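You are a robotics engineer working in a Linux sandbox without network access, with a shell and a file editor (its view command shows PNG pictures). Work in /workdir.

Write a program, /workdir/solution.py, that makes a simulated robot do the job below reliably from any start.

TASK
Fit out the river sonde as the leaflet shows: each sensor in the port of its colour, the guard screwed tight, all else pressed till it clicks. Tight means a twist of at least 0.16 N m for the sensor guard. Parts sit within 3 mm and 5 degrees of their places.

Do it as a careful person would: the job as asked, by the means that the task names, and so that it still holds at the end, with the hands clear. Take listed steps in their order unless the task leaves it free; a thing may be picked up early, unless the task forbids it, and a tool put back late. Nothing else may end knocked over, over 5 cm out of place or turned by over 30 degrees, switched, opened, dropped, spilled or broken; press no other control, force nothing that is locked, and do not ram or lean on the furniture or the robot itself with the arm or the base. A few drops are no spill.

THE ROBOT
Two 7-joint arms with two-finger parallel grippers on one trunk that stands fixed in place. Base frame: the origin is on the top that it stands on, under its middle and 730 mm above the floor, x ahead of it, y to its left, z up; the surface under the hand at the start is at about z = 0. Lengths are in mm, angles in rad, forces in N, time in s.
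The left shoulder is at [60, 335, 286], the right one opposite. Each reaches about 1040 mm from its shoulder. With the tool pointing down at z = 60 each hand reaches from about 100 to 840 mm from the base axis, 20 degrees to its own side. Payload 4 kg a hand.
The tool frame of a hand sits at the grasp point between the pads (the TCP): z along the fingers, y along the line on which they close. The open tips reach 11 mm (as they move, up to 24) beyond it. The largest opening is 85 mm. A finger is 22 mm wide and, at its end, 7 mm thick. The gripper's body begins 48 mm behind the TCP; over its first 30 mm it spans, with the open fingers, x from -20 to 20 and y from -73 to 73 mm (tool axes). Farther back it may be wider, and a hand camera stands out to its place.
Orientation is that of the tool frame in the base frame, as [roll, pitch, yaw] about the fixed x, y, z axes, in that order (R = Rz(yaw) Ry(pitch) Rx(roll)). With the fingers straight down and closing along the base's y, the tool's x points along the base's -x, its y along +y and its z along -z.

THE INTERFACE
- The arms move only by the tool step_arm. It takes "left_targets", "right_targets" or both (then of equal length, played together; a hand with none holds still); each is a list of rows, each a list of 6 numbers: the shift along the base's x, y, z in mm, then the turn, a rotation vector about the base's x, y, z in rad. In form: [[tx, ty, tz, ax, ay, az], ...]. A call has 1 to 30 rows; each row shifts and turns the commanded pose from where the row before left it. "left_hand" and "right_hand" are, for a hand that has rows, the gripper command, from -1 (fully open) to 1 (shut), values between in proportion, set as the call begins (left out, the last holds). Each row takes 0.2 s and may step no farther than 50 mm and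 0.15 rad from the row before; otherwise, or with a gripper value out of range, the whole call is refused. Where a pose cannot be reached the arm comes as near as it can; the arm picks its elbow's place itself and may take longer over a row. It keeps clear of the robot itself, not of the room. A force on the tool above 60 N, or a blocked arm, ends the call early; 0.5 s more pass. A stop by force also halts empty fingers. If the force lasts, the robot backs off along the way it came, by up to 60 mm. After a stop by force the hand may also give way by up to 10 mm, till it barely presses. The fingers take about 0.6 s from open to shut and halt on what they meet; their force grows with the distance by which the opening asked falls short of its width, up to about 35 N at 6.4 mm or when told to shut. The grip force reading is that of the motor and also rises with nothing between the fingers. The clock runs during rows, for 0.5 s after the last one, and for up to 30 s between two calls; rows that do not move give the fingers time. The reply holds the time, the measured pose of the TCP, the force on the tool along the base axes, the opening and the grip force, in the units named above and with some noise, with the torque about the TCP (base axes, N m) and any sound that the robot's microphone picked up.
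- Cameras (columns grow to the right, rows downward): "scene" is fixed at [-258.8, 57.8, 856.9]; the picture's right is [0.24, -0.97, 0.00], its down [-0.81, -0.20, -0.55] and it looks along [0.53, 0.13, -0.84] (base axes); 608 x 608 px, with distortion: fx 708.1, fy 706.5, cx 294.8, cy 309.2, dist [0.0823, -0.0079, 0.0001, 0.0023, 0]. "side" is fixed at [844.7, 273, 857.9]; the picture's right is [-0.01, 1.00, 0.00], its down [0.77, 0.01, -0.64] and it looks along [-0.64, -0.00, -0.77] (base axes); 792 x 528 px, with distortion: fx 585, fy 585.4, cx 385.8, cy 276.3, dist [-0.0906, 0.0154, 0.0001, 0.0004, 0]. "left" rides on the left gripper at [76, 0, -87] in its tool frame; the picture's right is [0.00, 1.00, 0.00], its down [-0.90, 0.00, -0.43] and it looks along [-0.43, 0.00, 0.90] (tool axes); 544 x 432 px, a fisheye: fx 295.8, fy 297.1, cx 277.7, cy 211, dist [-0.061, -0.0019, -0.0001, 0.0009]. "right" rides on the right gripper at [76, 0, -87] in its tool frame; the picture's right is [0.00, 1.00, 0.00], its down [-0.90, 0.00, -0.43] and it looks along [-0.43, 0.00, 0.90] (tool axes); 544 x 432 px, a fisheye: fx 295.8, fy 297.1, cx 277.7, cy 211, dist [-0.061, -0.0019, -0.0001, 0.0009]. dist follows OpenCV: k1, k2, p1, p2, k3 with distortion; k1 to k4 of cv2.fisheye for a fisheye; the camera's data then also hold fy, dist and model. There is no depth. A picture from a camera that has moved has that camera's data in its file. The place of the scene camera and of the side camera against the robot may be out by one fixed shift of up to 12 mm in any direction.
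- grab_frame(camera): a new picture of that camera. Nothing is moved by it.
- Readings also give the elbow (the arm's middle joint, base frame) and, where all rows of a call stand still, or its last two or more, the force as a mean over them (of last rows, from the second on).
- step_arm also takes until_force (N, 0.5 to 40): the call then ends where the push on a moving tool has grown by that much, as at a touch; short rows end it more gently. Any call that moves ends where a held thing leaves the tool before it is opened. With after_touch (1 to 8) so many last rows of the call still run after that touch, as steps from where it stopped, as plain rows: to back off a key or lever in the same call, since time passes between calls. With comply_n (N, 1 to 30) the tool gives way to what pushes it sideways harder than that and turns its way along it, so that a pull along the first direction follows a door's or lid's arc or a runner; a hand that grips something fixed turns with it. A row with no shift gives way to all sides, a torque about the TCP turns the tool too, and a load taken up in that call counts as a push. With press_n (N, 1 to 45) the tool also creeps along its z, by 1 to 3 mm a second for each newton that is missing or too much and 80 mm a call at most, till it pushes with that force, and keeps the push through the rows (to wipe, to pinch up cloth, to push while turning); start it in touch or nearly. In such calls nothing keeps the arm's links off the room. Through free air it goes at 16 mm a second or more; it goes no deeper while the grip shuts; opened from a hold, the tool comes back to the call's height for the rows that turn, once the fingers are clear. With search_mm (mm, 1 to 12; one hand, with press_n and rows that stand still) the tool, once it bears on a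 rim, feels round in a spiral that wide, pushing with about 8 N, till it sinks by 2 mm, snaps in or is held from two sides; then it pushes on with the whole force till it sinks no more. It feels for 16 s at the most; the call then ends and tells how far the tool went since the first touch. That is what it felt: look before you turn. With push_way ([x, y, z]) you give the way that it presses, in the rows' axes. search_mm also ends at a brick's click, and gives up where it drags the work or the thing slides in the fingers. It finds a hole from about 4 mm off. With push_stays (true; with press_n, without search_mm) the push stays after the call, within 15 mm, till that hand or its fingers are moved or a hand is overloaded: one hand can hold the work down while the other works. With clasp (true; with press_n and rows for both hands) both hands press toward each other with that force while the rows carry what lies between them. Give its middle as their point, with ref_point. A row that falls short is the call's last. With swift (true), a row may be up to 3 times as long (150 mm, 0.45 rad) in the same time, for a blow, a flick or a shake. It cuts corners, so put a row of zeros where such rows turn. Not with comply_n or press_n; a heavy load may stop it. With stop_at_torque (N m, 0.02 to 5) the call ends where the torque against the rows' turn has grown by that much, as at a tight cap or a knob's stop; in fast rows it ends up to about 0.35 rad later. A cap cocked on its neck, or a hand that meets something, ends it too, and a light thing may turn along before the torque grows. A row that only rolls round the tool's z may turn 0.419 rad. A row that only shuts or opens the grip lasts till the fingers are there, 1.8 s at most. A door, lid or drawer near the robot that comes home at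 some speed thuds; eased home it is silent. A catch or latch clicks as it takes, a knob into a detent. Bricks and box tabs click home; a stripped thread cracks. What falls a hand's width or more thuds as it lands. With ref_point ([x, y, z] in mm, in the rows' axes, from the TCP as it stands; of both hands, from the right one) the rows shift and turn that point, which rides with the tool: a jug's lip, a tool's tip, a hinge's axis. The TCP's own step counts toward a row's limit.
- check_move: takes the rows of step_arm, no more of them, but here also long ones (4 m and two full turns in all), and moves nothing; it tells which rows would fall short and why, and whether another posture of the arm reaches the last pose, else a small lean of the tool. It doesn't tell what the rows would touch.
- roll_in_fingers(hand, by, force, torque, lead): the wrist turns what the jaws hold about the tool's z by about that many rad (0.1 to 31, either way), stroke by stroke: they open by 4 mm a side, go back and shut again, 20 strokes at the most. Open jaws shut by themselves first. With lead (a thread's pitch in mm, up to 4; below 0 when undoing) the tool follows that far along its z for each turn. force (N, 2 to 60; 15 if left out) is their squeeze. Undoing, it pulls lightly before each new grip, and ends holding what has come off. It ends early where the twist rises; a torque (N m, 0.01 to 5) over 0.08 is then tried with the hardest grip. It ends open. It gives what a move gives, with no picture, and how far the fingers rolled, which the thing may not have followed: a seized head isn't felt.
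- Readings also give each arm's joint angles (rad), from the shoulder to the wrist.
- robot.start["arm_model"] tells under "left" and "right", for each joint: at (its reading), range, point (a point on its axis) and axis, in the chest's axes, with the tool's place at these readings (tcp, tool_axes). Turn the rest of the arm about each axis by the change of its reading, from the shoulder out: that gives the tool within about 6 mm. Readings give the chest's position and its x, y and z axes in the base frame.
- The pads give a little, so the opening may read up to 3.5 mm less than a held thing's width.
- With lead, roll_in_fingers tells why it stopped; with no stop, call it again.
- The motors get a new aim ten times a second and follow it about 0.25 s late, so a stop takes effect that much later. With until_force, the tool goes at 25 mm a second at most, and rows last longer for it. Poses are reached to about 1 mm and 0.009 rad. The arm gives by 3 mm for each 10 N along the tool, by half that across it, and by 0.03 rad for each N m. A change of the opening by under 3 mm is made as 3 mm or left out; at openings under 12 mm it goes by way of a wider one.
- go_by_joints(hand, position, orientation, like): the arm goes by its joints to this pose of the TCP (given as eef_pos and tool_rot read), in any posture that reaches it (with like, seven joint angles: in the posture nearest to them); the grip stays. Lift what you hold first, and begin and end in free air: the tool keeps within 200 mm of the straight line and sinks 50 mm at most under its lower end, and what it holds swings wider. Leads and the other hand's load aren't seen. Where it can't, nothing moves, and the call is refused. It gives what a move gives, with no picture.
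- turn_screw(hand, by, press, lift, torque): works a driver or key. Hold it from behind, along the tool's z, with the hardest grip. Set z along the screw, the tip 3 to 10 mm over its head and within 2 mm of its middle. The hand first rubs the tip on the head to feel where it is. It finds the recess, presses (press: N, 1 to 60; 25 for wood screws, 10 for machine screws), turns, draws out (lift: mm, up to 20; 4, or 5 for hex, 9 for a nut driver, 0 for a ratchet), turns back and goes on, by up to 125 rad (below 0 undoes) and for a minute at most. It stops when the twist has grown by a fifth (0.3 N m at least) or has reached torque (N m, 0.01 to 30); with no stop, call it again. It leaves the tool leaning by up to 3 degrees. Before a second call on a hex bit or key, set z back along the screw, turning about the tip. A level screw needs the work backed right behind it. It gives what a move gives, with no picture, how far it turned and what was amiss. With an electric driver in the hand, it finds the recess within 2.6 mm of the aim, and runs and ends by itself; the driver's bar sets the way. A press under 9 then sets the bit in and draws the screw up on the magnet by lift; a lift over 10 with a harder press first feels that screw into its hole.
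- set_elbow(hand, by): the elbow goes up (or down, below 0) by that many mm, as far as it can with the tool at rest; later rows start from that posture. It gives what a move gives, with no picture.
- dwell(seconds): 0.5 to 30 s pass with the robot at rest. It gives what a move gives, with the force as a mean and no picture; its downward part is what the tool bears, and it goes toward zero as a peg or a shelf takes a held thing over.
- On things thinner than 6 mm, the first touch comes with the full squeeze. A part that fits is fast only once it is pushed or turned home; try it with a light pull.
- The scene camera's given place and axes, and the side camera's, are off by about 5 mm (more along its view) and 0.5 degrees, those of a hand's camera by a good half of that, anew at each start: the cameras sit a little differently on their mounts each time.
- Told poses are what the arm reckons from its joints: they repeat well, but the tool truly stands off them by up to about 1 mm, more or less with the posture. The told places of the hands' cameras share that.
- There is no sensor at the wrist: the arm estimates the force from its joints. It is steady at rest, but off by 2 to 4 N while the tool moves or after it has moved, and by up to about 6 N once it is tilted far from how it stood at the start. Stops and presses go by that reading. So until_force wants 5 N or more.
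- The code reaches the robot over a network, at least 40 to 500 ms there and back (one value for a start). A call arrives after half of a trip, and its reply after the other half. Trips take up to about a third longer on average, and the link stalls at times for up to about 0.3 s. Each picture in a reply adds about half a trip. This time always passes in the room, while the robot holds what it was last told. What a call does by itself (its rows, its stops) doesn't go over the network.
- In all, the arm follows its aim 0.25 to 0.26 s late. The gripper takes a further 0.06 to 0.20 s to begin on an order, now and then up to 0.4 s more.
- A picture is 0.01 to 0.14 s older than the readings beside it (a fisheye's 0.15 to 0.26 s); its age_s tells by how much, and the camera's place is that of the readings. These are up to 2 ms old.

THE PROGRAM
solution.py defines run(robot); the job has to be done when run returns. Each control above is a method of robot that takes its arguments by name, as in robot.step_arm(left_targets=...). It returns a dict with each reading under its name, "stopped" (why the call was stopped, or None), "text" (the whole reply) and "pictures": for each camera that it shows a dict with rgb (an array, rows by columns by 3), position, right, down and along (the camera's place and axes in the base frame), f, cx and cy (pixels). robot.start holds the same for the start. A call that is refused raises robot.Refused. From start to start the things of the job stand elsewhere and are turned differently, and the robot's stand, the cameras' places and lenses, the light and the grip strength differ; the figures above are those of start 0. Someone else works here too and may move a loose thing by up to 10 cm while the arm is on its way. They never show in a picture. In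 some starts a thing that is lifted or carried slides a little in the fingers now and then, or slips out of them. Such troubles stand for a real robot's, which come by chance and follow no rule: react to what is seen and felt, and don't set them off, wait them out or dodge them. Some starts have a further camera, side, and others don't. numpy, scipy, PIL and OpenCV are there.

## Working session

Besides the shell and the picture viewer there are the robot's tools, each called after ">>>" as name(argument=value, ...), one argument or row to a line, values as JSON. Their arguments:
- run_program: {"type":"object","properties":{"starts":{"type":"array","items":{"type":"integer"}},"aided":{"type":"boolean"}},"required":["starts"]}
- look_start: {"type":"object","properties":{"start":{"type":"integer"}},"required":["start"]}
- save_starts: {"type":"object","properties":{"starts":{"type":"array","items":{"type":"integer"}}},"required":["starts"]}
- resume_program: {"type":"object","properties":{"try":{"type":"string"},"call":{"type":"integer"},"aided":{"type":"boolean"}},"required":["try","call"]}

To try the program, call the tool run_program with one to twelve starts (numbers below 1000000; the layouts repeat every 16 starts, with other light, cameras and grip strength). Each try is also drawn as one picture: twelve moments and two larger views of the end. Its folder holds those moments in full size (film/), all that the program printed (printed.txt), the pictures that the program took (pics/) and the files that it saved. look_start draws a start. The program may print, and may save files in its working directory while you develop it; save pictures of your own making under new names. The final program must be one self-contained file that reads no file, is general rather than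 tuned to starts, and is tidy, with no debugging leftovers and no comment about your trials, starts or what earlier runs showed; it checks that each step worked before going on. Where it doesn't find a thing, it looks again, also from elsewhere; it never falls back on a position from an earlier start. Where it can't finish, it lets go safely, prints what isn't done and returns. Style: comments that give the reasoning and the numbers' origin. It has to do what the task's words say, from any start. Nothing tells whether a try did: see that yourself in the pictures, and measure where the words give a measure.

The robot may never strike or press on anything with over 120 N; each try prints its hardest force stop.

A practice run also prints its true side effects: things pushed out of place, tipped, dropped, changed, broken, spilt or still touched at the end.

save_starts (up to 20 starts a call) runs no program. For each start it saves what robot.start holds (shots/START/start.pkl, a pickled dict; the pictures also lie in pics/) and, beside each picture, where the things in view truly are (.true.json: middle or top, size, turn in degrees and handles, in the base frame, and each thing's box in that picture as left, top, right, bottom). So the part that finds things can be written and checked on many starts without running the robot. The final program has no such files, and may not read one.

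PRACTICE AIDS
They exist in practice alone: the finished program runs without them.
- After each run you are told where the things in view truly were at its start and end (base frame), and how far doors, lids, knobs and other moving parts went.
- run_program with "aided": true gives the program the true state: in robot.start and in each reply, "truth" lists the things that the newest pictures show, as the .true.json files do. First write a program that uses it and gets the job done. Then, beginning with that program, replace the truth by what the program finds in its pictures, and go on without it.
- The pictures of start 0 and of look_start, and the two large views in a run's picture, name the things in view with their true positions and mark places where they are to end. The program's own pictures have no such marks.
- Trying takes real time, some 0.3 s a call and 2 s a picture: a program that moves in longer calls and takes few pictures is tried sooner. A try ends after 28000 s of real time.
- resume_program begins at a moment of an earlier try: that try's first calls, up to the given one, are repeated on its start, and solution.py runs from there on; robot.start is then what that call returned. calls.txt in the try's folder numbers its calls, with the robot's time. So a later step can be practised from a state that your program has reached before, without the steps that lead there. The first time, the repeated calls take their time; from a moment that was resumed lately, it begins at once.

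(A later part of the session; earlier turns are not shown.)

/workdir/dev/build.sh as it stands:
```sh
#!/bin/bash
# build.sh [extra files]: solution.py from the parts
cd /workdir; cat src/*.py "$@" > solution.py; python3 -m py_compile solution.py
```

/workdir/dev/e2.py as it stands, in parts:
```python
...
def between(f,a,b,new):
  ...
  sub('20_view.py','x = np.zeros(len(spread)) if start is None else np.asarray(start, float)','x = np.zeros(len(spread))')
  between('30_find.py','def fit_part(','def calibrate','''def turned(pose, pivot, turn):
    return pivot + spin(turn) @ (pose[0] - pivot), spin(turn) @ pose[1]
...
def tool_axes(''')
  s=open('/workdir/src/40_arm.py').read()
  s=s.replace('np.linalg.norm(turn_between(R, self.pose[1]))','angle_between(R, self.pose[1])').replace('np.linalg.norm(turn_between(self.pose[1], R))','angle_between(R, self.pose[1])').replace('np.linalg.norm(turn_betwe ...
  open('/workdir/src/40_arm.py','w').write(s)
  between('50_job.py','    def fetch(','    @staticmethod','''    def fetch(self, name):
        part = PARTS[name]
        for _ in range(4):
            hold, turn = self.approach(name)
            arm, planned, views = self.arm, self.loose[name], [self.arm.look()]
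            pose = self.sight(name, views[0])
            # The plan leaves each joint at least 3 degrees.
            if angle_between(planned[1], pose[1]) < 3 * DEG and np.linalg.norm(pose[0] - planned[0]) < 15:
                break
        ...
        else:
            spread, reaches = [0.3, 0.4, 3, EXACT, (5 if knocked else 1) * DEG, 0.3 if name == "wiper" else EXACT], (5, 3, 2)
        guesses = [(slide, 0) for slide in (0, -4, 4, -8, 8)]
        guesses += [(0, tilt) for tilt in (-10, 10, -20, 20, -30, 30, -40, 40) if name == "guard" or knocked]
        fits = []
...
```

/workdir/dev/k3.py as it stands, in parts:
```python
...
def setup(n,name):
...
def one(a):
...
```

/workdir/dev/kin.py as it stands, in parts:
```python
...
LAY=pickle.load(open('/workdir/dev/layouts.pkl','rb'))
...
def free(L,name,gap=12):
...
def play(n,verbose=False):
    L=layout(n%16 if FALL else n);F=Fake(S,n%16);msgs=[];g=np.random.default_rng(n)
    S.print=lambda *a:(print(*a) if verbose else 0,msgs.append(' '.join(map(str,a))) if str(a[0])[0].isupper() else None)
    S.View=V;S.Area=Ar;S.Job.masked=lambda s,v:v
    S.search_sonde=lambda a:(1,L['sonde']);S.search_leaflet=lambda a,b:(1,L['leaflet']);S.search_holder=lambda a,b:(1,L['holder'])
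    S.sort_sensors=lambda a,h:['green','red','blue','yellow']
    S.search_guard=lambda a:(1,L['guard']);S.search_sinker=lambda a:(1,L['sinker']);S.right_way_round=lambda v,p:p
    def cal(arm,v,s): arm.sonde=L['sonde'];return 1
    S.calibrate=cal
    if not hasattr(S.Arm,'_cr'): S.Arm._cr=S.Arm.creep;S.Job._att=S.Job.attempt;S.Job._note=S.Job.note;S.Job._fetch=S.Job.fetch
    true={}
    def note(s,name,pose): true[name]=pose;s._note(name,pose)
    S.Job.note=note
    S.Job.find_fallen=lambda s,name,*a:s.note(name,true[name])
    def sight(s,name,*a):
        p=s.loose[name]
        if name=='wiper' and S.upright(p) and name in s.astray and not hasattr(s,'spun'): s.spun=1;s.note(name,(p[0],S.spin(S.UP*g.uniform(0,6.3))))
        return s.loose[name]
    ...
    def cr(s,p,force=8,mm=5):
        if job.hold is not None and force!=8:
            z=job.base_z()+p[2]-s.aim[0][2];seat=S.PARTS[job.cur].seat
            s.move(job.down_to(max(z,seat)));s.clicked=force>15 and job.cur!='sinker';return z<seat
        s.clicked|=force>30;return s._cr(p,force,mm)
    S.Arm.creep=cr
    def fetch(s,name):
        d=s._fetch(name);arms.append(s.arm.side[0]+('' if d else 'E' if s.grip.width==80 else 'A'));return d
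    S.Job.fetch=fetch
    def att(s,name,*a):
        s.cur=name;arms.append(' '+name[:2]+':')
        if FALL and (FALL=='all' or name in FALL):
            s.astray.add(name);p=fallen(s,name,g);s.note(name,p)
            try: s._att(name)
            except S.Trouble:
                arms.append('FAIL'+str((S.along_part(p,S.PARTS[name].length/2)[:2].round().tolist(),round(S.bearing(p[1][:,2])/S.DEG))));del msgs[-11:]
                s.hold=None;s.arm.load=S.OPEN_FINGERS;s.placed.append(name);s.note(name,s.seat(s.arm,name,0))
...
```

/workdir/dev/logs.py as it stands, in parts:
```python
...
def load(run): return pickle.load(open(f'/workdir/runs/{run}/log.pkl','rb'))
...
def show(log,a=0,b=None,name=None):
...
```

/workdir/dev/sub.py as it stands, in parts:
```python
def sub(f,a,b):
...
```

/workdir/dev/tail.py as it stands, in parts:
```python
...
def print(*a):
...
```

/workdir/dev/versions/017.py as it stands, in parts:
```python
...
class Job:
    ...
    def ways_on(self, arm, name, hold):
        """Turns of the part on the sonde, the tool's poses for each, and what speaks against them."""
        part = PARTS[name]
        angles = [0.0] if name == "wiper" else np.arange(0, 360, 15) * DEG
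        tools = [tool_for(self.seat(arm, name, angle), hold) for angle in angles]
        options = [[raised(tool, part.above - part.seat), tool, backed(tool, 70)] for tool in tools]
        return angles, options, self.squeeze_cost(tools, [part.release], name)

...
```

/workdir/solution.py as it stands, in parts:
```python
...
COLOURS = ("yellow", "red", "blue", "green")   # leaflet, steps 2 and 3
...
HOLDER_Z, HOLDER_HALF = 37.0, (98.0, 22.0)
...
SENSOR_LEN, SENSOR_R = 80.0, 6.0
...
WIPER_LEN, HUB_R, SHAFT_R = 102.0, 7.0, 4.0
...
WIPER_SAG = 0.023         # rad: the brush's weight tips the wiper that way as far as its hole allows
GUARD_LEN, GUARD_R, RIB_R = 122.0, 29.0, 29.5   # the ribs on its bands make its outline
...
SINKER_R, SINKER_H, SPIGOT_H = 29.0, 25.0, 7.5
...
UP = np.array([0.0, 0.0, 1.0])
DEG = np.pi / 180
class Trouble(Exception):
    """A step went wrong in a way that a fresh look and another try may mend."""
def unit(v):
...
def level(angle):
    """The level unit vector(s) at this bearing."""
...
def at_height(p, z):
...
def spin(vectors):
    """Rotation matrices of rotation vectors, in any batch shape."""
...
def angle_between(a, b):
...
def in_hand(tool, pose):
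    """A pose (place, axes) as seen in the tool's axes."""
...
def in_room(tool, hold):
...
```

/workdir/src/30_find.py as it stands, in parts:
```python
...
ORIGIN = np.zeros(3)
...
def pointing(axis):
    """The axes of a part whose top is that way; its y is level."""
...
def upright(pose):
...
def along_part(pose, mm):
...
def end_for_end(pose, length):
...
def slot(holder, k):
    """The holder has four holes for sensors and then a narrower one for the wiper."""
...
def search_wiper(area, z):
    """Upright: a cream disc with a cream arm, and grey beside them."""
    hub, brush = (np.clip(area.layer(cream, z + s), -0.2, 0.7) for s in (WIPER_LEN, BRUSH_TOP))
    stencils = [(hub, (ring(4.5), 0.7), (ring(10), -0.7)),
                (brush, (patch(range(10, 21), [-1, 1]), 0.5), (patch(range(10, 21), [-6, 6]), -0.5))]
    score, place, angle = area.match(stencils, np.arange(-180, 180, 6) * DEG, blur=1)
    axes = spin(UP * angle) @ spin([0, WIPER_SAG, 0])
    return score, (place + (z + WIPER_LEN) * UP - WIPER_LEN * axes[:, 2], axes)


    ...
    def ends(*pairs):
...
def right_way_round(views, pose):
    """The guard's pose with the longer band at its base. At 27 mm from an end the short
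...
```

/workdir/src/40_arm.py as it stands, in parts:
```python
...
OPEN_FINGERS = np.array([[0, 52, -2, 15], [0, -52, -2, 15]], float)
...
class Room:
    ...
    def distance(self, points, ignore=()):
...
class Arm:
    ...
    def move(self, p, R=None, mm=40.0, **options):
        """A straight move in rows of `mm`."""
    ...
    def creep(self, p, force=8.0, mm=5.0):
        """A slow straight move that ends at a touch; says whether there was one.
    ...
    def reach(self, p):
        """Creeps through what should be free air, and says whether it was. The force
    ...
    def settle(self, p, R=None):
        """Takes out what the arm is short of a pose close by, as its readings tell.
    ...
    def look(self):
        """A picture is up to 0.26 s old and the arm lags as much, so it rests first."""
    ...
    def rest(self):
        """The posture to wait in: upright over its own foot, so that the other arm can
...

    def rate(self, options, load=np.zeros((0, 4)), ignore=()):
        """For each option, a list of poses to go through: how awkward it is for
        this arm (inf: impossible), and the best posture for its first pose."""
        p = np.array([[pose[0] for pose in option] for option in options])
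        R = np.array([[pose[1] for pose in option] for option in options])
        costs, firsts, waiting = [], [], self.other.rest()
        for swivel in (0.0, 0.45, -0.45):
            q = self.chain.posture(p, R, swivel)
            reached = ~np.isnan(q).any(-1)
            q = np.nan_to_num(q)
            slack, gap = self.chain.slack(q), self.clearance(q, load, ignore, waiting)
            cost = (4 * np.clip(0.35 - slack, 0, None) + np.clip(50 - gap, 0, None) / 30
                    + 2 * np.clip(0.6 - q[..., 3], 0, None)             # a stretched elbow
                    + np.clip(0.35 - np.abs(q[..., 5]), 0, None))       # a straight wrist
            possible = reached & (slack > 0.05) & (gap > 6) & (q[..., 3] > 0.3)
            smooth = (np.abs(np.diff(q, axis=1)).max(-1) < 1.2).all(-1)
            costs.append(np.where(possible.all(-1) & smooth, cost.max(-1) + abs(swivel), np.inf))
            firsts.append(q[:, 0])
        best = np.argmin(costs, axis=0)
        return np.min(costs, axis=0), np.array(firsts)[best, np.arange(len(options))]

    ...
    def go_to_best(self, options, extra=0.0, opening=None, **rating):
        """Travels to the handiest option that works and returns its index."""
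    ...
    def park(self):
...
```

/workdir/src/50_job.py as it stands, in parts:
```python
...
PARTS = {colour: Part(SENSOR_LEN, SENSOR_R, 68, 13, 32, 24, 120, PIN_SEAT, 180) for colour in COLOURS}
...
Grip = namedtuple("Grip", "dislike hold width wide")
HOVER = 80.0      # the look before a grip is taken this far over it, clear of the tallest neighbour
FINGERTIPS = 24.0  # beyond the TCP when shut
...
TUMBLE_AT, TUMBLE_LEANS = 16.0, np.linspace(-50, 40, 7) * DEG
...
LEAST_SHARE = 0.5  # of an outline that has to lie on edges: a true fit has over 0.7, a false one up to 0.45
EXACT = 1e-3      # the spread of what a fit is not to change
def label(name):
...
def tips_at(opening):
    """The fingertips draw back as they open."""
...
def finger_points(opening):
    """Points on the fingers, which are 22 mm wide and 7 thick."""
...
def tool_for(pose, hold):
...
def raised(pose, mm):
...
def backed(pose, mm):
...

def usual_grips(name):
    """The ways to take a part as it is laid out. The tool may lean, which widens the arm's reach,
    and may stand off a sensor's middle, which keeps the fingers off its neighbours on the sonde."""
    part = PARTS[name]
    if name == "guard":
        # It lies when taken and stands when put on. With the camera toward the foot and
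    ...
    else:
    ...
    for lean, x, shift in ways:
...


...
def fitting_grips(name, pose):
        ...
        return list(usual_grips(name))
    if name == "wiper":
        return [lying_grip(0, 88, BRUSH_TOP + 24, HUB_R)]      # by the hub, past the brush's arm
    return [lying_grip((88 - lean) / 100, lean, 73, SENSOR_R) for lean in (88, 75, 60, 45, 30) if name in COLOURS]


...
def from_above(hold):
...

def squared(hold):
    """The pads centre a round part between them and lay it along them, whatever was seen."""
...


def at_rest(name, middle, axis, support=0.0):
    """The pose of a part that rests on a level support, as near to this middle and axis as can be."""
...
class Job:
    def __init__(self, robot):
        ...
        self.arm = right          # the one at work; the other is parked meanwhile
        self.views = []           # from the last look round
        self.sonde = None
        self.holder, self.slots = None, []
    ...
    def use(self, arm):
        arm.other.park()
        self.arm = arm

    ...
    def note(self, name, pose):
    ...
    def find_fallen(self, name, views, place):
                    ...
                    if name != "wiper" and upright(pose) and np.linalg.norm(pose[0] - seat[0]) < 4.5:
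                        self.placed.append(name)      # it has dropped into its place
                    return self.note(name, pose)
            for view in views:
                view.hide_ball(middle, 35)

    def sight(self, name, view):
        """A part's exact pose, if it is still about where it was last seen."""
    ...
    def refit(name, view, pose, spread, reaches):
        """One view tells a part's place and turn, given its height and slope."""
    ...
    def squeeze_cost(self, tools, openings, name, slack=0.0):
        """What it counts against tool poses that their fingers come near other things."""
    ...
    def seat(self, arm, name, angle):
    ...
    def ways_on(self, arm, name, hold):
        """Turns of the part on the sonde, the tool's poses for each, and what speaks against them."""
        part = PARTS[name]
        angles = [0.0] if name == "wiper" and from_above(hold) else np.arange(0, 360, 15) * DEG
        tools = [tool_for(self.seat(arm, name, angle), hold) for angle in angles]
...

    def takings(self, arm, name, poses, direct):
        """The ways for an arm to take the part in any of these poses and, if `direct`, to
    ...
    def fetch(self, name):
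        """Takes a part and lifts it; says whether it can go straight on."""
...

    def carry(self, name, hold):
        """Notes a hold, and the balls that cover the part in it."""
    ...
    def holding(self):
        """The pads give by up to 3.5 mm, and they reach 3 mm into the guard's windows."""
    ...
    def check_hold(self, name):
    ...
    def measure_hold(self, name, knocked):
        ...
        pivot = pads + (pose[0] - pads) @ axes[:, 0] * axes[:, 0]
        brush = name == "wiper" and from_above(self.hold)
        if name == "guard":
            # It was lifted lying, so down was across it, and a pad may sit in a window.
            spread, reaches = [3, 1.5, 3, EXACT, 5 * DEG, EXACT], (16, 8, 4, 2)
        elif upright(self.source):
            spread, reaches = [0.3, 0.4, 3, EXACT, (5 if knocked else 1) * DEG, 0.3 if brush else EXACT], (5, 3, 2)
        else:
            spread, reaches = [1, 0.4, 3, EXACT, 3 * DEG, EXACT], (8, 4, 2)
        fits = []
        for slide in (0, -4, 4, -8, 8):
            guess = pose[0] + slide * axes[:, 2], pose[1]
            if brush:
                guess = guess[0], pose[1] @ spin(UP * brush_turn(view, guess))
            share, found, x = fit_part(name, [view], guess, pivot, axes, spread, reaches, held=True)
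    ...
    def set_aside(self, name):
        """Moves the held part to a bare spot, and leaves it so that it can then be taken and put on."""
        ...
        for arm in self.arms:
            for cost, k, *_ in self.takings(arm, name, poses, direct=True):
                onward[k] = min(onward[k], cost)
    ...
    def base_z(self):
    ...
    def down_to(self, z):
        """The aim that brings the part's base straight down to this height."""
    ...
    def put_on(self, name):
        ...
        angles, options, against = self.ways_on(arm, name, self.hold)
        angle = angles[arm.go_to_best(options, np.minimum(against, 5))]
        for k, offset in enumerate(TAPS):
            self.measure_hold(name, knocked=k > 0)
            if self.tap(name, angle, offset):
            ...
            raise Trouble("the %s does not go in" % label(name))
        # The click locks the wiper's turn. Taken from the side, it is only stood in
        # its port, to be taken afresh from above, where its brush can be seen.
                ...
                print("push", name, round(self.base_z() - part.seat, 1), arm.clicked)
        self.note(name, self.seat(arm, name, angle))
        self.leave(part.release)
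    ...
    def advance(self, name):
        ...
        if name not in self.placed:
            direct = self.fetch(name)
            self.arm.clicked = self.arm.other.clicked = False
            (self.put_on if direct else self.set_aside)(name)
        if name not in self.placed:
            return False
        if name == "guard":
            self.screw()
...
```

```bash
cd /workdir/dev; grep -h 'hold' ../runs/023_start0/notes.txt | grep -v stock; python3 - <<'E'
from logs import *
L=load('023_start0')
for a,b in((150,158),(367,374),(412,416),(453,464)):
    show(L,a,b,'turbidity' if a<200 else 'conduct');print()
show(load('023_start3'),438,444,'conduct')
E
```

```text
61 hold yellow 0.88 [-0.   0.2 -0.4] [ 0. -0.  0.]
203 hold red 0.76 [-0.  -0.   0.1] [-0.  0.  0.]
234 hold blue 0.82 [-0.1  0.3 -0.3] [-0.  0.  0.]
465 hold green 0.62 [ 0.5  0.2 -1.7] [ 0.  -3.1  0. ]
476 hold green 0.66 [ 0.1  0.3 -0.2] [ 0.  -1.6  0. ]
503 hold wiper 0.79 [-0.1 -0.  -0.1] [-0. -0. -4.]
535 hold guard 1.0 [0.1 0.3 0. ] [-0.  0.  0.]
631 hold sinker 0.87 [0.  0.3 0.3] [ 0.  -0.2  0. ]
150 l (2, [0.3, 0.5, -0.1])  -> (298.5, [572.6, 356.4, 65.2], 'F', [1.0, -0.1, 0.1], 'w', 24.3)   [([555.0, 387.0, 6.0], -150.0, 90)]
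151 l (2, [-0.3, -0.3, 0.3])  -> (299.6, [572.6, 355.1, 66.3], 'F', [0.2, -0.6, 0.2], 'w', 24.3)   [([555.0, 387.0, 6.0], -150.0, 90)]
152 l (8, [-0.7, 0.6, -38.5]) {'until_force': 8.0} -> (301.8, [570.8, 356.0, 27.4], 'F', [1.5, -0.6, 0.4], 'w', 24.3)   [([555.0, 387.0, 6.0], -150.0, 90)]
153 l (2, [1.1, -0.3, 0.4])  -> (302.8, [572.6, 356.3, 27.6], 'F', [1.0, -0.4, 0.3], 'w', 24.3)   [([555.0, 387.0, 6.0], -150.0, 90)]
154 l (2, [-0.4, -0.4, 0.1])  -> (303.9, [572.6, 356.3, 27.6], 'F', [0.9, -0.2, 0.3], 'w', 24.3)   [([555.0, 387.0, 6.0], -150.0, 90)]
155 l (2, [-0.3, -0.2, 0.1])  -> (304.9, [571.3, 355.8, 27.9], 'F', [1.6, -1.2, 0.0], 'w', 24.3)   [([555.0, 387.0, 6.0], -150.0, 90)]
156 l (3, [0.0, 0.0, 0.0]) {'left_hand': 1.0} -> (306.3, [571.3, 355.8, 27.7], 'F', [1.8, -1.0, 0.1], 'w', 12.0)   [([555.0, 387.0, 6.0], -151.0, 90)]
157 l (8, [0.0, 0.0, 120.0])  -> (307.6, [571.5, 355.6, 85.0], 'F', [1.8, -1.3, -0.9], 'w', 0.0)  stopped in row 4 (left hand): the held thing left the tool; the comman [([565.0, 393.0, 6.0], -146.0, 90)]

367 r (2, [0.4, 0.0, -0.2])  -> (697.5, [379.4, 414.3, 26.7], 'F', [2.3, -2.3, -0.7], 'w', 24.3)   [([416.0, 436.0, 6.0], -60.0, 90)]
368 r (2, [-0.1, 0.1, -0.2])  -> (698.6, [379.5, 414.2, 26.5], 'F', [2.1, -2.3, -0.7], 'w', 24.3)   [([416.0, 436.0, 6.0], -60.0, 90)]
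369 r (3, [0.0, 0.0, 0.0]) {'right_hand': 1.0} -> (700.2, [379.5, 414.2, 26.5], 'F', [2.1, -2.3, -0.8], 'w', 11.5)   [([416.0, 436.0, 6.0], -59.0, 90)]
370 r (8, [0.0, 0.0, 120.0])  -> (702.6, [379.4, 414.0, 146.6], 'F', [0.5, -1.8, -1.6], 'w', 11.5)   [([416.0, 435.0, 126.0], -59.0, 90)]
372 r (30, [-52.3, -101.0, 152.5])  -> (709.6, [326.9, 314.1, 299.6], 'F', [1.6, 0.1, -1.2], 'w', 11.5)   [([355.0, 336.0, 269.0], -18.0, 70)]
373 r (30, [-69.4, -150.9, 0.0])  -> (711.8, [302.9, 270.6, 299.4], 'F', [2.3, 0.4, -1.5], 'w', 0.0) thud stopped in row 9 (right hand): the held thing left the tool; the comma [([202.0, 464.0, 67.0], 11.0, 29)]

412 l (8, [0.3, 0.2, -37.4]) {'until_force': 8.0} -> (795.1, [142.0, 529.4, 22.8], 'F', [1.7, 1.9, -2.6], 'w', 24.0)   [([172.0, 493.0, 6.0], 39.0, 90)]
413 l (2, [0.1, 0.5, 0.2])  -> (796.2, [142.0, 529.5, 23.0], 'F', [1.7, 1.9, -2.6], 'w', 24.0)   [([172.0, 493.0, 6.0], 39.0, 90)]
414 l (3, [0.0, 0.0, 0.0]) {'left_hand': 1.0} -> (797.8, [142.0, 529.5, 23.0], 'F', [1.7, 1.7, -2.5], 'w', 11.5)   [([172.0, 493.0, 6.0], 40.0, 90)]
415 l (8, [0.0, 0.0, 120.0])  -> (799.0, [142.0, 530.0, 71.4], 'F', [0.3, 1.9, -4.5], 'w', 0.0)  stopped in row 4 (left hand): the held thing left the tool; the comman [([171.0, 494.0, 6.0], 39.0, 90)]

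453 l (2, [0.0, 0.1, 0.1])  -> (872.6, [141.0, 530.6, 60.8], 'F', [1.0, 1.3, -2.7], 'w', 24.0)   [([171.0, 494.0, 6.0], 39.0, 90)]
454 l (8, [0.0, 0.3, -37.8]) {'until_force': 8.0} -> (874.8, [140.9, 531.2, 23.0], 'F', [2.4, 0.6, -3.5], 'w', 24.0)   [([171.0, 494.0, 6.0], 39.0, 90)]
455 l (2, [0.1, -0.3, 0.0])  -> (875.9, [141.0, 531.0, 22.9], 'F', [1.9, 0.9, -2.5], 'w', 24.0)   [([171.0, 494.0, 6.0], 39.0, 90)]
456 l (2, [0.0, -0.0, 0.1])  -> (876.9, [141.0, 531.0, 22.9], 'F', [1.9, 0.8, -2.6], 'w', 24.0)   [([171.0, 494.0, 6.0], 39.0, 90)]
457 l (2, [0.0, -0.0, 0.0])  -> (877.9, [141.2, 531.0, 23.4], 'F', [2.0, 0.5, -2.9], 'w', 24.0)   [([171.0, 494.0, 6.0], 39.0, 90)]
458 l (3, [0.0, 0.0, 0.0]) {'left_hand': 1.0} -> (879.4, [141.2, 530.9, 23.4], 'F', [1.9, 0.6, -2.8], 'w', 11.5)   [([171.0, 494.0, 6.0], 39.0, 90)]
459 l (8, [0.0, 0.0, 120.0])  -> (881.6, [140.6, 530.8, 143.6], 'F', [2.8, 1.1, -4.5], 'w', 11.5)   [([171.0, 494.0, 126.0], 40.0, 90)]
461 l (30, [85.9, -88.7, 156.4])  -> (888.8, [227.1, 441.3, 299.9], 'F', [1.2, 2.2, -3.6], 'w', 11.5)   [([202.0, 419.0, 262.0], -47.0, 58)]
462 l (30, [48.0, -295.6, 0.0])  -> (895.4, [274.5, 145.7, 299.9], 'F', [2.9, 0.4, -0.2], 'w', 11.5)   [([291.0, 152.0, 251.0], -138.0, 5)]
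463 l (7, [-27.1, -33.9, -31.8])  -> (897.5, [248.5, 112.6, 268.5], 'F', [1.9, -0.6, -0.1], 'w', 11.5)   [([267.0, 113.0, 220.0], -146.0, 3)]

438 l (3, [0.0, 0.0, 0.0]) {'left_hand': 1.0} -> (744.5, [440.0, 205.2, 25.8], 'F', [0.1, -0.9, 0.5], 'w', 11.9)   [([444.0, 198.0, 6.0], 30.0, 90)]
439 l (8, [0.0, 0.0, 120.0])  -> (746.7, [440.0, 204.9, 145.7], 'F', [-1.5, -0.4, -1.7], 'w', 11.9)   [([444.0, 198.0, 126.0], 30.0, 90)]
441 l (2, [4.6, 3.0, -0.2])  -> (750.1, [444.6, 208.1, 145.5], 'F', [-1.1, -0.9, -1.5], 'w', 11.9)   [([448.0, 202.0, 126.0], 30.0, 90)]
442 l (2, [0.2, 1.0, 0.5])  -> (751.1, [445.1, 209.0, 146.4], 'F', [-0.8, -1.1, -0.9], 'w', 11.9)   [([449.0, 202.0, 127.0], 30.0, 90)]
443 l (25, [-0.3, 0.1, -120.4]) {'until_force': 8.0} -> (756.1, [446.0, 209.3, 35.8], 'F', [0.5, 0.4, 2.7], 'w', 0.0)  stopped in row 24 (left hand): the held thing left the tool; the comma [([449.0, 203.0, 6.0], 29.0, 90)]
```

```bash
cd /workdir; for s in 4 5; do echo == $s; grep -v '^[0-9]* \(stock holder\|stock sinker\|hold\|touch\|push\|roll\|tight\|spots\)' runs/023_start$s/notes.txt | awk '$1>340' | cut -c1-130 | head -75; done
```

```text
== 4
355 guard 0.66 [319.8  80.5  68.9]
359 sight sinker 0.79 0.95 [ 418.8 -122.7    0. ]
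362 close sinker left 0.92 True 0.0 58.0
370 drop sinker 12 37 [ 413. -113.  300.]
370 Trouble: dropped sinker
384 far sinker 0.62 [339.  40.  19.]
396 near sinker [0.33 0.33 0.3  0.36] [335.1  36.9  13.7] [ 0.07 -0.11 -0.99]
396 far sinker 0.61 [320.  74. 182.]
409 near sinker [0.48 0.33 0.41 0.31] [322.9  80.4 181.5] [ 0.2  -0.02  0.98]
409 far sinker 0.48 [ 190. -280.   63.]
423 near sinker [0.24 0.26 0.28 0.26] [ 192.7 -302.3   86.7] [ 0.18  0.02 -0.98]
423 truth sinker [([482.0, -37.0, 13.0], -61.0, 180)]
435 far sinker 0.94 [318.  80. 184.]
448 near sinker [0.45 0.44 0.43 0.42] [322.5  80.7 183.3] [0.21 0.04 0.98]
448 far sinker 0.75 [280. 219.  21.]
464 near sinker [0.23 0.26 0.22 0.22] [279.2 224.2  10.5] [ 0.02 -0.04  1.  ]
464 far sinker 0.61 [242. 145.  23.]
478 near sinker [0.19 0.2  0.19 0.17] [239.3 146.8  17.8] [ 0.04 -0.    1.  ]
478 truth sinker [([482.0, -37.0, 13.0], -61.0, 180)]
492 far sinker 0.72 [240.  46.  35.]
505 near sinker [0.29 0.31 0.32 0.3 ] [226.4  80.3  35.5] [-0.61 -0.11 -0.79]
505 far sinker 0.61 [324.  22.  27.]
518 near sinker [0.42 0.37 0.37 0.39] [343.2  22.9  38.4] [-0.5   0.24  0.83]
518 far sinker 0.55 [ 122. -352.   13.]
535 near sinker [0.2  0.18 0.23 0.21] [ 111.7 -358.7   10.5] [ 0.04  0.32 -0.95]
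535 truth sinker [([482.0, -37.0, 13.0], -61.0, 180)]
548 far sinker 1.02 [289. 241.  11.]
560 near sinker [0.25 0.22 0.24 0.19] [274.8 221.9  19.5] [-0.3  -0.32  0.9 ]
560 far sinker 0.68 [116. 361.  12.]
562 far sinker 0.65 [254. 183.  26.]
576 near sinker [0.21 0.13 0.22 0.13] [258.3 166.8  54.8] [ 0.2  -0.33 -0.92]
576 truth sinker [([482.0, -37.0, 13.0], -61.0, 180)]
588 far sinker 0.83 [358.  87.  16.]
601 near sinker [0.28 0.23 0.33 0.24] [358.5  83.6  14. ] [ 0.17 -0.08 -0.98]
601 far sinker 0.8 [304. 200.  14.]
613 near sinker [0.26 0.29 0.23 0.19] [273.  221.8  15.4] [ 0.13 -0.03  0.99]
613 far sinker 0.78 [326.  80. 183.]
626 near sinker [0.41 0.38 0.35 0.32] [323.4  80.9 183. ] [0.29 0.13 0.95]
626 truth sinker [([482.0, -37.0, 13.0], -61.0, 180)]
638 far sinker 0.87 [206.  81.  22.]
650 near sinker [0.2  0.14 0.24 0.16] [219.6 113.2  30.6] [ 0.06  0.42 -0.9 ]
650 far sinker 0.77 [270. 218.  21.]
664 near sinker [0.25 0.2  0.2  0.23] [281.2 225.4  24.8] [-0.41 -0.37  0.83]
664 far sinker 0.73 [240. 150.  25.]
677 near sinker [0.19 0.14 0.17 0.17] [244.1 148.5  29. ] [-0.35 -0.13  0.93]
677 truth sinker [([482.0, -37.0, 13.0], -61.0, 180)]
677 Trouble: the sinker is nowhere to be seen
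691 far sinker 0.66 [336.  38.  14.]
704 near sinker [0.39 0.34 0.36 0.44] [335.6  38.2  13.1] [-0.02 -0.13 -0.99]
704 far sinker 0.48 [472. -34.  14.]
716 near sinker [0.38 0.44 0.76 0.84] [482.3 -36.1  11.2] [-0.    0.01 -1.  ]
716 truth sinker [([482.0, -37.0, 13.0], -61.0, 180)]
720 sight sinker 1.0 0.75 [481.1 -35.9  25. ]
723 close sinker left 1.0 False 0.8 58.0
754 sight sinker 1.0 1.0 [ 210.7 -171.7    0. ]
757 close sinker left 0.98 True 0.0 58.0
788 press sinker -0.8 True
790 The sonde is fitted out.
== 5
343 sight guard 0.53 0.08 [ 171.3 -117.2   29. ]
343 Trouble: the guard is not where it was
353 stock guard 0.31 [232.  50.  29.]
361 stock guard 0.34 [194. 218.  29.]
370 stock guard 0.31 [ 151. -142.   29.]
380 stock guard 0.35 [214. 295.  29.]
388 stock guard 0.37 [248. 310.  29.]
388 Trouble: neither arm can take the guard
398 stock guard 0.26 [208. 314.  29.]
406 stock guard 0.32 [ 124. -124.   29.]
416 stock guard 0.31 [ 137. -111.   29.]
426 stock guard 0.35 [ 132. -129.   29.]
435 stock guard 0.34 [ 126. -135.   29.]
443 stock guard 0.34 [ 135. -137.   29.]
443 Trouble: the guard is nowhere to be seen
453 stock guard 0.24 [208. 314.  29.]
461 stock guard 0.74 [122. -68.  29.]
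467 sight guard 0.8 1.0 [124.7 -75.1  29. ]
467 Trouble: neither arm can take the guard
477 stock guard 0.87 [128. -72.  29.]
477 Trouble: neither arm can take the guard
487 stock guard 0.37 [ 218. -146.   29.]
493 sight guard 0.46 0.27 [157.5 -82.7  29. ]
493 Trouble: the guard is not where it was
503 stock guard 0.35 [179.  -7.  29.]
511 stock guard 0.38 [ 239. -141.   29.]
516 sight guard 0.54 0.15 [155.9 -65.9  29. ]
516 Trouble: the guard is not where it was
526 stock guard 0.34 [157.   8.  29.]
534 stock guard 0.32 [ 135. -143.   29.]
542 stock guard 0.31 [ 137. -113.   29.]
552 stock guard 0.34 [ 130. -131.   29.]
560 stock guard 0.34 [248. 312.  29.]
568 stock guard 0.33 [ 128. -135.   29.]
568 Trouble: the guard is nowhere to be seen
578 stock guard 0.82 [120. -72.  29.]
578 Trouble: neither arm can take the guard
588 stock guard 0.83 [126. -72.  29.]
588 Trouble: neither arm can take the guard
598 stock guard 0.43 [ 235. -151.   29.]
605 sight guard 0.42 0.13 [ 253.9 -139.9   29. ]
605 Trouble: the guard is not where it was
615 stock guard 0.4 [ 233. -151.   29.]
620 sight guard 0.54 0.06 [ 244.9 -146.6   29. ]
620 Trouble: the guard is not where it was
630 stock guard 0.31 [220.  56.  29.]
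638 stock guard 0.26 [150. -93.  29.]
646 stock guard 0.27 [179.  -7.  29.]
656 stock guard 0.29 [ 130. -129.   29.]
664 stock guard 0.3 [248. 314.  29.]
672 stock guard 0.29 [ 126. -133.   29.]
672 Trouble: the guard is nowhere to be seen
674 Stopped: the guard could not be fitted
674 Not fitted: guard, sinker
```

```bash
cd /workdir/dev; export OMP_NUM_THREADS=1; ./build.sh dev/tail.py; cat > k4.py <<'E'
from k3 import *
for n in range(16):
    out=[]
    for name in list(S.PARTS)[:5]:
        job,F=setup(n,name);job.room.things.pop(name);c=[]
        for arm in job.arms:
            best=np.inf
            for g in S.usual_grips(name):
                _,o,ag=job.ways_on(arm,name,g.hold);best=min(best,(arm.rate(o)[0]+ag).min()+g.dislike)
            c.append(round(float(best),1))
        out.append(c)
    print(n,LAY[n]['sonde'][0][:2].round(),LAY[n]['leaflet'][0][:2].round(),out)
E
python3 k4.py
```

```text
0 [283. 113.] [453.  31.] [[0.0, 0.0], [0.2, 0.2], [0.4, 0.4], [0.6, 0.7], [0.0, 0.0]]
1 [271.  29.] [476.  62.] [[0.0, 0.0], [0.2, 0.2], [0.4, 0.4], [0.6, 0.6], [0.0, 0.0]]
2 [220.  32.] [389. -55.] [[0.0, 0.0], [0.2, 0.2], [0.4, 0.4], [0.6, 0.6], [0.0, 0.0]]
3 [ 220. -121.] [ 402. -177.] [[0.3, 0.0], [0.4, 0.2], [0.8, 0.4], [1.3, 0.6], [0.2, 0.0]]
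4 [319.  80.] [487.  15.] [[0.0, 0.0], [0.2, 0.2], [0.4, 0.4], [0.6, 0.6], [0.0, 0.0]]
5 [223.  80.] [343. 165.] [[0.0, 0.0], [0.2, 0.3], [0.4, 0.6], [0.6, 0.6], [0.0, 0.0]]
6 [283. 113.] [372. -63.] [[0.0, 0.0], [0.2, 0.2], [0.4, 0.4], [0.6, 0.7], [0.0, 0.0]]
7 [322.  80.] [519.  38.] [[0.0, 0.0], [0.2, 0.2], [0.4, 0.4], [0.6, 0.6], [0.0, 0.0]]
8 [286. 113.] [380.  -6.] [[0.0, 0.0], [0.2, 0.2], [0.4, 0.4], [0.6, 0.7], [0.0, 0.0]]
9 [223. -19.] [412.  -2.] [[0.0, 0.0], [0.2, 0.2], [0.4, 0.4], [0.6, 0.6], [0.0, 0.0]]
10 [271. 128.] [404.  63.] [[0.0, 0.0], [0.2, 0.4], [0.4, 0.7], [0.6, 0.8], [0.0, 0.0]]
11 [271.  29.] [477.  60.] [[0.0, 0.0], [0.2, 0.2], [0.4, 0.4], [0.6, 0.6], [0.0, 0.0]]
12 [220. -19.] [389. -94.] [[0.0, 0.0], [0.2, 0.2], [0.4, 0.4], [0.6, 0.6], [0.0, 0.0]]
13 [319.  80.] [508. 141.] [[0.0, 0.0], [0.2, 0.2], [0.4, 0.4], [0.6, 0.6], [0.0, 0.0]]
14 [220. -22.] [389. -86.] [[0.0, 0.0], [0.2, 0.2], [0.4, 0.4], [0.6, 0.6], [0.0, 0.0]]
15 [271.  29.] [429.  45.] [[0.0, 0.0], [0.2, 0.2], [0.4, 0.4], [0.6, 0.6], [0.0, 0.0]]
```

```bash
cd /workdir/dev; export OMP_NUM_THREADS=1; python3 - <<'E'
from sub import sub
from e2 import between
between('50_job.py','def usual_grips(','def squared(','''def usual_grips(name, shifts=(0, -6, 6)):
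    """The ways to take a part as it is laid out. The tool may lean, which widens the arm's reach,
    and may stand off a sensor's middle, which keeps the fingers off its neighbours on the sonde."""
    part = PARTS[name]
    if name == "guard":
        # It lies when taken and stands when put on. With the camera toward the foot and
        # the fingers leaning that way too, the hand then stays over all loose things.
        ways = [(lean, 0, shift) for lean in (75, 60, 87) for shift in shifts]
    else:
        ways = [(lean, x, 0) for lean in (0, 15, -15, 30, -30) for x in ((0, 4, -4, 7, -7) if name in COLOURS else (0,))]
    for lean, x, shift in ways:
        # The brush points at the camera but for half a side of the sixteen-sided hub:
        # pads that take it by two corners let it roll.
        axes = tool_axes(np.pi * 17 / 16 if name == "wiper" else 0.0, lean * DEG).T
        hold = np.array([x, 0, part.pads]) - (part.grip_at + shift) * axes[:, 2], axes
        yield Grip(abs(abs(lean) - ways[0][0]) / 50 + abs(x) / 40 + abs(shift) / 20, hold, 2 * part.radius, part.wide)


def low_hold(at, heading, lean, corner):
    """On a rod that lies along x: this corner of the fingertips goes to `at` (along and
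    across the rod) and 4.4 mm below its axis, which leaves about 1.5 mm to the bench."""
    R = tool_axes(heading * DEG, lean * DEG)
    return in_hand((np.array([*at, -4.4]) - R @ corner, R), (ORIGIN, pointing(level(0.0))))


def lying_grips(name, places, leans=(0,)):
    """Across a rod that lies. Leaning, the fingers hold it by a corner only, and often lose it."""
    width = 2 * (SHAFT_R if name == "wiper" else SENSOR_R)
    return [Grip(k / 5 + abs(lean) / 12, low_hold((at, 0), heading, lean, [11 * np.sign(lean), 0, FINGERTIPS]), width, width + 12)
            for k, at in enumerate(places) for lean in leans for heading in (0, 180)]


def onward_grips(name, pose):
    """The grips from which a part can go on: to the sonde, or, if it is a rod
    that lies, to the other hand, for which its upper part has to stay free."""
    if name == "guard" or upright(pose):
        return list(usual_grips(name))
    return {"wiper": lying_grips(name, (56, 46, 64)), "sinker": []}.get(name, lying_grips(name, (24, 30, 18)))


def moving_grips(name, pose):
    """These and others, which only serve to move it."""
    if upright(pose):
        return onward_grips(name, pose)
    if name == "sinker":
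        return [Grip(abs(lean) / 50, end_for_end((TUMBLE_AT * UP - SINKER_H / 2 * axes[:, 2], axes), SINKER_H), 2 * SINKER_R, 85)
                for lean in (0, 20, -20, -40) for axes in [tool_axes(0.0, lean * DEG).T]]
    if name == "guard":
        grips = [grip._replace(wide=wide) for grip in usual_grips(name, (0, -20, 20, -46, 46)) for wide in (85, 68)]
        return grips + [grip._replace(hold=end_for_end(grip.hold, GUARD_LEN)) for grip in grips]
    grips = lying_grips(name, (46, 56, 66) if name == "wiper" else (40, 54, 26, 68, 16), (0, -25, -45))
    if name in COLOURS:
        # Against a wall there is no room for a finger beside it, but there is at its ends. The
        # fingers then stand off from the wall, or also lean away from it and from what stands there.
        for heading, (side, lean) in itertools.product((90, -90), ((0, 0), (1, 0), (-1, 0), (1, 12), (-1, 12))):
            hold = low_hold((SENSOR_LEN / 2, -18 * side * np.sign(heading)), heading, side * lean, [11 * side, 0, tips_at(SENSOR_LEN)])
            grips.append(Grip(1 + lean / 12, hold, SENSOR_LEN, 85))
    return grips


''')
sub('50_job.py','[0.0] if name == "wiper" and from_above(hold) else','[0.0] if name == "wiper" else')
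between('50_job.py','    def takings(','    def carry(','''    def takings(self, arm, name, poses, onward):
        """The ways for an arm to take the part in any of these poses, if need be so that it
        can go onward: (cost, index of the pose, grip, the tool's poses, extra cost)."""
        part, ways = PARTS[name], []
        # The room is known to a few millimetres only: where the part lies, there is room.
        points = np.linspace(poses[0][0], along_part(poses[0], part.length), 12)[1:]
        slack = np.clip(min(part.radius, 6) - self.room.distance(points, (name, "bench")).min(), 0, 4) * (not upright(poses[0]))
        for grip in (onward_grips if onward else moving_grips)(name, poses[0]):
            tools = [tool_for(pose, grip.hold) for pose in poses]
            slopes = np.abs([R[2, 1] for _, R in tools])
            extra = (grip.dislike + np.where(slopes < 0.3, 2 * slopes, np.inf)
                     + self.squeeze_cost(tools, (grip.wide, grip.width), name, slack)
                     + self.squeeze_cost([raised(tool, HOVER) for tool in tools], [85], name)
                     + [2 * sum(np.linalg.norm(p - q) < 10 and abs(R[:, 1] @ S[:, 1]) > 0.9 for q, S in self.misses)
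                        for p, R in tools])
            if onward and (name == "guard" or upright(poses[0])) and np.isfinite(extra).any():
                _, options, against = self.ways_on(arm, name, grip.hold)
                extra += (arm.rate(options, ignore=(name,))[0] + against).min()
            ways += [(k, grip, [raised(tool, HOVER), tool, raised(tool, part.lift)], extra[k])
                     for k, tool in enumerate(tools) if np.isfinite(extra[k])]
        costs = arm.rate([way[2] for way in ways], ignore=(name,))[0] if ways else []
        return [(cost + way[3], *way) for cost, way in zip(costs, ways) if np.isfinite(cost)]

    def approach(self, name):
        """Picks an arm and a grip and goes over the part. Returns the grip, the turn of a round
        part, and whether it can go onward from there or has to be set aside first."""
        pose, arms = self.loose[name], [self.giver.other] if self.giver else self.arms
        turns = spin(np.arange(0, 1 if name == "wiper" and upright(pose) else 360, 15)[:, None] * DEG * UP)
        for onward in (True,) if self.giver else (True, False):
            plans = [(arm, self.takings(arm, name, [(pose[0], pose[1] @ turn) for turn in turns], onward)) for arm in arms]
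            for arm, ways in sorted((plan for plan in plans if plan[1]),
                                    key=lambda plan: min(way[0] for way in plan[1]) + 0.4 * (plan[0] is not self.arm)):
                _, indices, grips, options, extra = zip(*ways)
                try:
                    self.use(arm)
                    k = arm.go_to_best(options, np.array(extra), opening=85, ignore=(name,), other_q=arm.other.q)
                    return grips[k], turns[indices[k]], onward
                except Trouble:
                    pass
        raise Trouble("neither arm can take the %s" % label(name))

    def grasp(self, name):
        """Shuts a hand on a part; says whether it can go onward in that grip."""
        for _ in range(4):
            grip, turn, onward = self.approach(name)
            arm, planned, views = self.arm, self.loose[name], [self.arm.look()]
            self.misses.append(raised(arm.pose, -HOVER))      # until the grip has worked
            pose = self.sight(name, views[0])
            # The plan leaves each joint at least 3 degrees.
            if angle_between(planned[1], pose[1]) < 3 * DEG and np.linalg.norm(pose[0] - planned[0]) < 15:
                break
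            self.misses.pop()
        tool = tool_for((pose[0], pose[1] @ turn), grip.hold)
        # Someone may move it until the last moment, and a closer look is a better one.
        arm.move(*raised(tool, 55 if name == "guard" else 38), opening=grip.wide)
        views.append(arm.look())
        share, pose = self.refit(name, views[1], pose, 2, (4, 3, 2))
        print("close", name, arm.side, round(share, 2), onward, round(grip.dislike, 2), grip.width)
        if share < LEAST_SHARE or name == "guard" and not upright(pose) and right_way_round(views, pose) is not pose:
            raise Trouble("the %s is not as it seemed" % label(name))
        pose = pose[0], pose[1] @ turn
        tool = tool_for(pose, grip.hold)
        arm.settle(at_height(tool[0], arm.pose[0][2]), tool[1])
        if not arm.reach(arm.aim[0] + tool[0] - arm.pose[0]):
            raise Trouble("the fingers met something on their way to the %s" % label(name))
        arm.settle(*tool)
        hold = in_hand(arm.pose, pose)
        self.source, self.grip = pose, grip._replace(hold=hold if grip.width == SENSOR_LEN else squared(hold))
        arm.grip(0)
        if not self.holding():
            raise Trouble("the fingers missed the %s" % label(name))
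        self.carry(name, self.grip.hold)
        self.astray.add(name)
        del self.loose[name], self.room.things[name], self.in_vain[:]
        return onward

    def lift(self, name):
        self.arm.move(self.arm.aim[0] + PARTS[name].lift * UP, mm=15)
        self.check_hold(name)
        self.misses.clear()

    def hand_over(self, name):
        """Holds a rod upright in mid-air, where the other hand takes it as it would from the holder."""
        giver, taker, kept = self.arm, self.arm.other, (self.grip, self.hold, self.source)
        tools = [tool_for((np.array([x, y, 210.0]), spin(UP * angle * DEG)), self.hold)
                 for x in (260, 330, 400) for y in (-90, 0, 90) for angle in range(0, 360, 20)]
        # The giver should point at the taker, so that it stays out of its way; chance varies a second try.
        way = unit(taker.chain.shoulder - giver.chain.shoulder)
        giver.go_to_best([[tool, backed(tool, 110)] for tool in tools],
                         [1 - R[:, 2] @ way for _, R in tools] + self.random.uniform(0, 0.6, len(tools)))
        self.check_hold(name)
        base, axes = in_room(giver.pose, self.hold)
        self.note(name, (base + taker.sonde[0] - giver.sonde[0], axes))
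        self.giver = giver
        try:
            self.grasp(name)
        except Trouble:
            del self.loose[name], self.room.things[name]
            self.arm, (self.grip, self.hold, self.source) = giver, kept
            taker.grip(max(taker.opening, PARTS[name].wide))
            taker.move(*raised(taker.aim, 0 if taker.parked else HOVER))
            taker.park()
            raise
        finally:
            self.giver = None
        self.source = slot(self.holder, self.slots.index(name)), self.source[1]
        giver.grip(kept[0].wide)
        giver.load = OPEN_FINGERS
        giver.move(*backed(giver.aim, 110))
        giver.park()
        self.check_hold(name)

''')
sub('50_job.py','''        arm.other.park()
        self.arm = arm''','''        if arm.other is not self.giver:
            arm.other.park()
        self.arm = arm''')
sub('50_job.py','''        self.views = []           # from the last look round
''','''        self.giver = None         # unless it holds a part out to it
        self.random = np.random.default_rng(0)
        self.views = []           # from the last look round
''')
sub('50_job.py','''        brush = name == "wiper" and from_above(self.hold)
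''','')
sub('50_job.py','''        elif upright(self.source):
            spread, reaches = [0.3, 0.4, 3, EXACT, (5 if knocked else 1) * DEG, 0.3 if brush else EXACT], (5, 3, 2)
        else:
            spread, reaches = [1, 0.4, 3, EXACT, 3 * DEG, EXACT], (8, 4, 2)
''','''        else:
            spread, reaches = [0.3, 0.4, 3, EXACT, (5 if knocked else 1) * DEG, 0.3 if name == "wiper" else EXACT], (5, 3, 2)
''')
sub('50_job.py','            if brush:\n','            if name == "wiper":\n')
sub('50_job.py','self.takings(arm, name, poses, direct=True)','self.takings(arm, name, poses, onward=True)')
between('50_job.py',"        # The click locks the wiper's turn.",'        self.note(name, self.seat(arm, name, angle))','''        self.placed.append(name)
        # The weakest grip passes on about 25 N; a stiffer catch is pressed from above.
        if name != "guard" and not arm.clicked:
            arm.creep(self.down_to(part.seat - 8), 20, 1)
            print("push", name, round(self.base_z() - part.seat, 1), arm.clicked)
''')
sub('50_job.py','''            direct = self.fetch(name)
            self.arm.clicked = self.arm.other.clicked = False
            (self.put_on if direct else self.set_aside)(name)
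        if name not in self.placed:
            return False
''','''            onward = self.grasp(name)
            self.lift(name)
            if not onward:
                self.set_aside(name)
                return False
            if name != "guard" and not upright(self.source):
                self.hand_over(name)
            self.put_on(name)
''')
sub('50_job.py','''        angle = angles[arm.go_to_best(options, np.minimum(against, 5))]
''','''        angle = angles[arm.go_to_best(options, np.minimum(against, 5))]
        arm.clicked = False
''')
sub('40_arm.py','''    def rate(self, options, load=np.zeros((0, 4)), ignore=()):
        """For each option, a list of poses to go through: how awkward it is for
        this arm (inf: impossible), and the best posture for its first pose."""''','''    def rate(self, options, load=np.zeros((0, 4)), ignore=(), other_q=None):
        """For each option, a list of poses to go through: how awkward it is for this arm (inf:
        impossible), and the best posture for its first pose. The other arm is taken to be at rest."""''')
sub('40_arm.py','costs, firsts, waiting = [], [], self.other.rest()','costs, firsts, waiting = [], [], self.other.rest() if other_q is None else other_q')
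sub('30_find.py','spin([0, WIPER_SAG, 0])','spin([0, WIPER_SAG * (z < HOLDER_Z), 0])')
E
sed -i 's/S.Job._fetch=S.Job.fetch/S.Job._fetch=S.Job.grasp/; s/S.Job.fetch=fetch/S.Job.grasp=fetch/' kin.py
./build.sh dev/tail.py; python3 - <<'E'
import sys;sys.path.insert(0,'/workdir')
import solution as S,numpy as np
np.set_printoptions(precision=1,suppress=True)
pose=S.at_rest('red',np.zeros(3),np.array([0,1.,0]))
for g in S.onward_grips('red',pose)[:2]+S.moving_grips('red',pose)[:6]+S.moving_grips('red',pose)[-10:]:
        t=S.tool_for(pose,g.hold);P=t[0]+S.finger_points(g.width)@t[1].T
        print(round(g.dislike,1),t[0],t[1][:,2],t[1][:,0],P.min(0),P.max(0))
E
time python3 k3.py 48 yellow green guard wiper
```

```text
0.0 [  0.  -16.   25.6] [ 0.  0. -1.] [-0. -1.  0.] [-13.  -27.    1.6] [13.  -5.  39.6]
0.0 [  0.  -16.   25.6] [ 0.  0. -1.] [0. 1. 0.] [-13.  -27.    1.6] [13.  -5.  39.6]
0.0 [ 0.   0.  25.6] [ 0.  0. -1.] [-0. -1.  0.] [-13.  -11.    1.6] [13.  11.  39.6]
0.0 [ 0.   0.  25.6] [ 0.  0. -1.] [0. 1. 0.] [-13.  -11.    1.6] [13.  11.  39.6]
2.1 [ 0.   0.2 28. ] [-0.  -0.4 -0.9] [-0.  -0.9  0.4] [-13.  -19.9   1.6] [13.  16.1 45.3]
2.1 [ 0.  -0.2 28. ] [ 0.   0.4 -0.9] [0.  0.9 0.4] [-13.  -16.1   1.6] [13.  19.9 45.3]
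3.8 [ 0.   9.2 26.3] [-0.  -0.7 -0.7] [-0.  -0.7  0.7] [-13.  -15.6   1.6] [13.  26.9 44. ]
3.8 [ 0.  -9.2 26.3] [ 0.   0.7 -0.7] [0.  0.7 0.7] [-13.  -26.9   1.6] [13.  15.6 44. ]
1.0 [ 0.   0.  14.2] [ 0.  0. -1.] [ 1. -0.  0.] [-11.  -47.    1.6] [11.  47.  39.6]
1.0 [ 7.   0.  14.2] [ 0.  0. -1.] [ 1. -0.  0.] [ -4.  -47.    1.6] [18.  47.  39.6]
1.0 [-7.   0.  14.2] [ 0.  0. -1.] [ 1. -0.  0.] [-18.  -47.    1.6] [ 4.  47.  39.6]
2.0 [ 9.9 -0.  16.2] [-0.2  0.  -1. ] [ 1.  -0.  -0.2] [ -3.5 -47.    1.6] [25.9 47.  43.3]
2.0 [-9.9 -0.  16.2] [ 0.2 -0.  -1. ] [ 1.  -0.   0.2] [-25.9 -47.    1.6] [ 3.5 47.  43.3]
1.0 [ 0.   0.  14.2] [ 0.  0. -1.] [-1.  0.  0.] [-11.  -47.    1.6] [11.  47.  39.6]
1.0 [-7.   0.  14.2] [ 0.  0. -1.] [-1.  0.  0.] [-18.  -47.    1.6] [ 4.  47.  39.6]
1.0 [ 7.   0.  14.2] [ 0.  0. -1.] [-1.  0.  0.] [ -4.  -47.    1.6] [18.  47.  39.6]
2.0 [-9.9 -0.  16.2] [ 0.2  0.  -1. ] [-1.   0.  -0.2] [-25.9 -47.    1.6] [ 3.5 47.  43.3]
2.0 [ 9.9 -0.  16.2] [-0.2  0.  -1. ] [-1.   0.   0.2] [ -3.5 -47.    1.6] [25.9 47.  43.3]
yellow A-DED-D---EE-EDEDEEEDAEDDADD-DDEDEDEEEEEE-AE-A-E {'D': 14, 'A': 5, 'E': 19, '-': 10}
green A-DED-D----E-EDEDEEEDAEDDADD-DDEDEDEE-EEE-AE-A-E {'D': 14, 'A': 5, 'E': 17, '-': 12}
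guard DADADAD--ADAADAAD-D--DADDDDDAD--ADDDDDDDDDDADDA- {'D': 27, 'A': 13, 'E': 0, '-': 8}
wiper D-D-D-D-A-D----AD---DD-DD-DD-----AD--------A-D-- {'D': 14, 'A': 4, 'E': 0, '-': 30}
real	1m41.865s
user	3m8.427s
sys	0m2.828s
```

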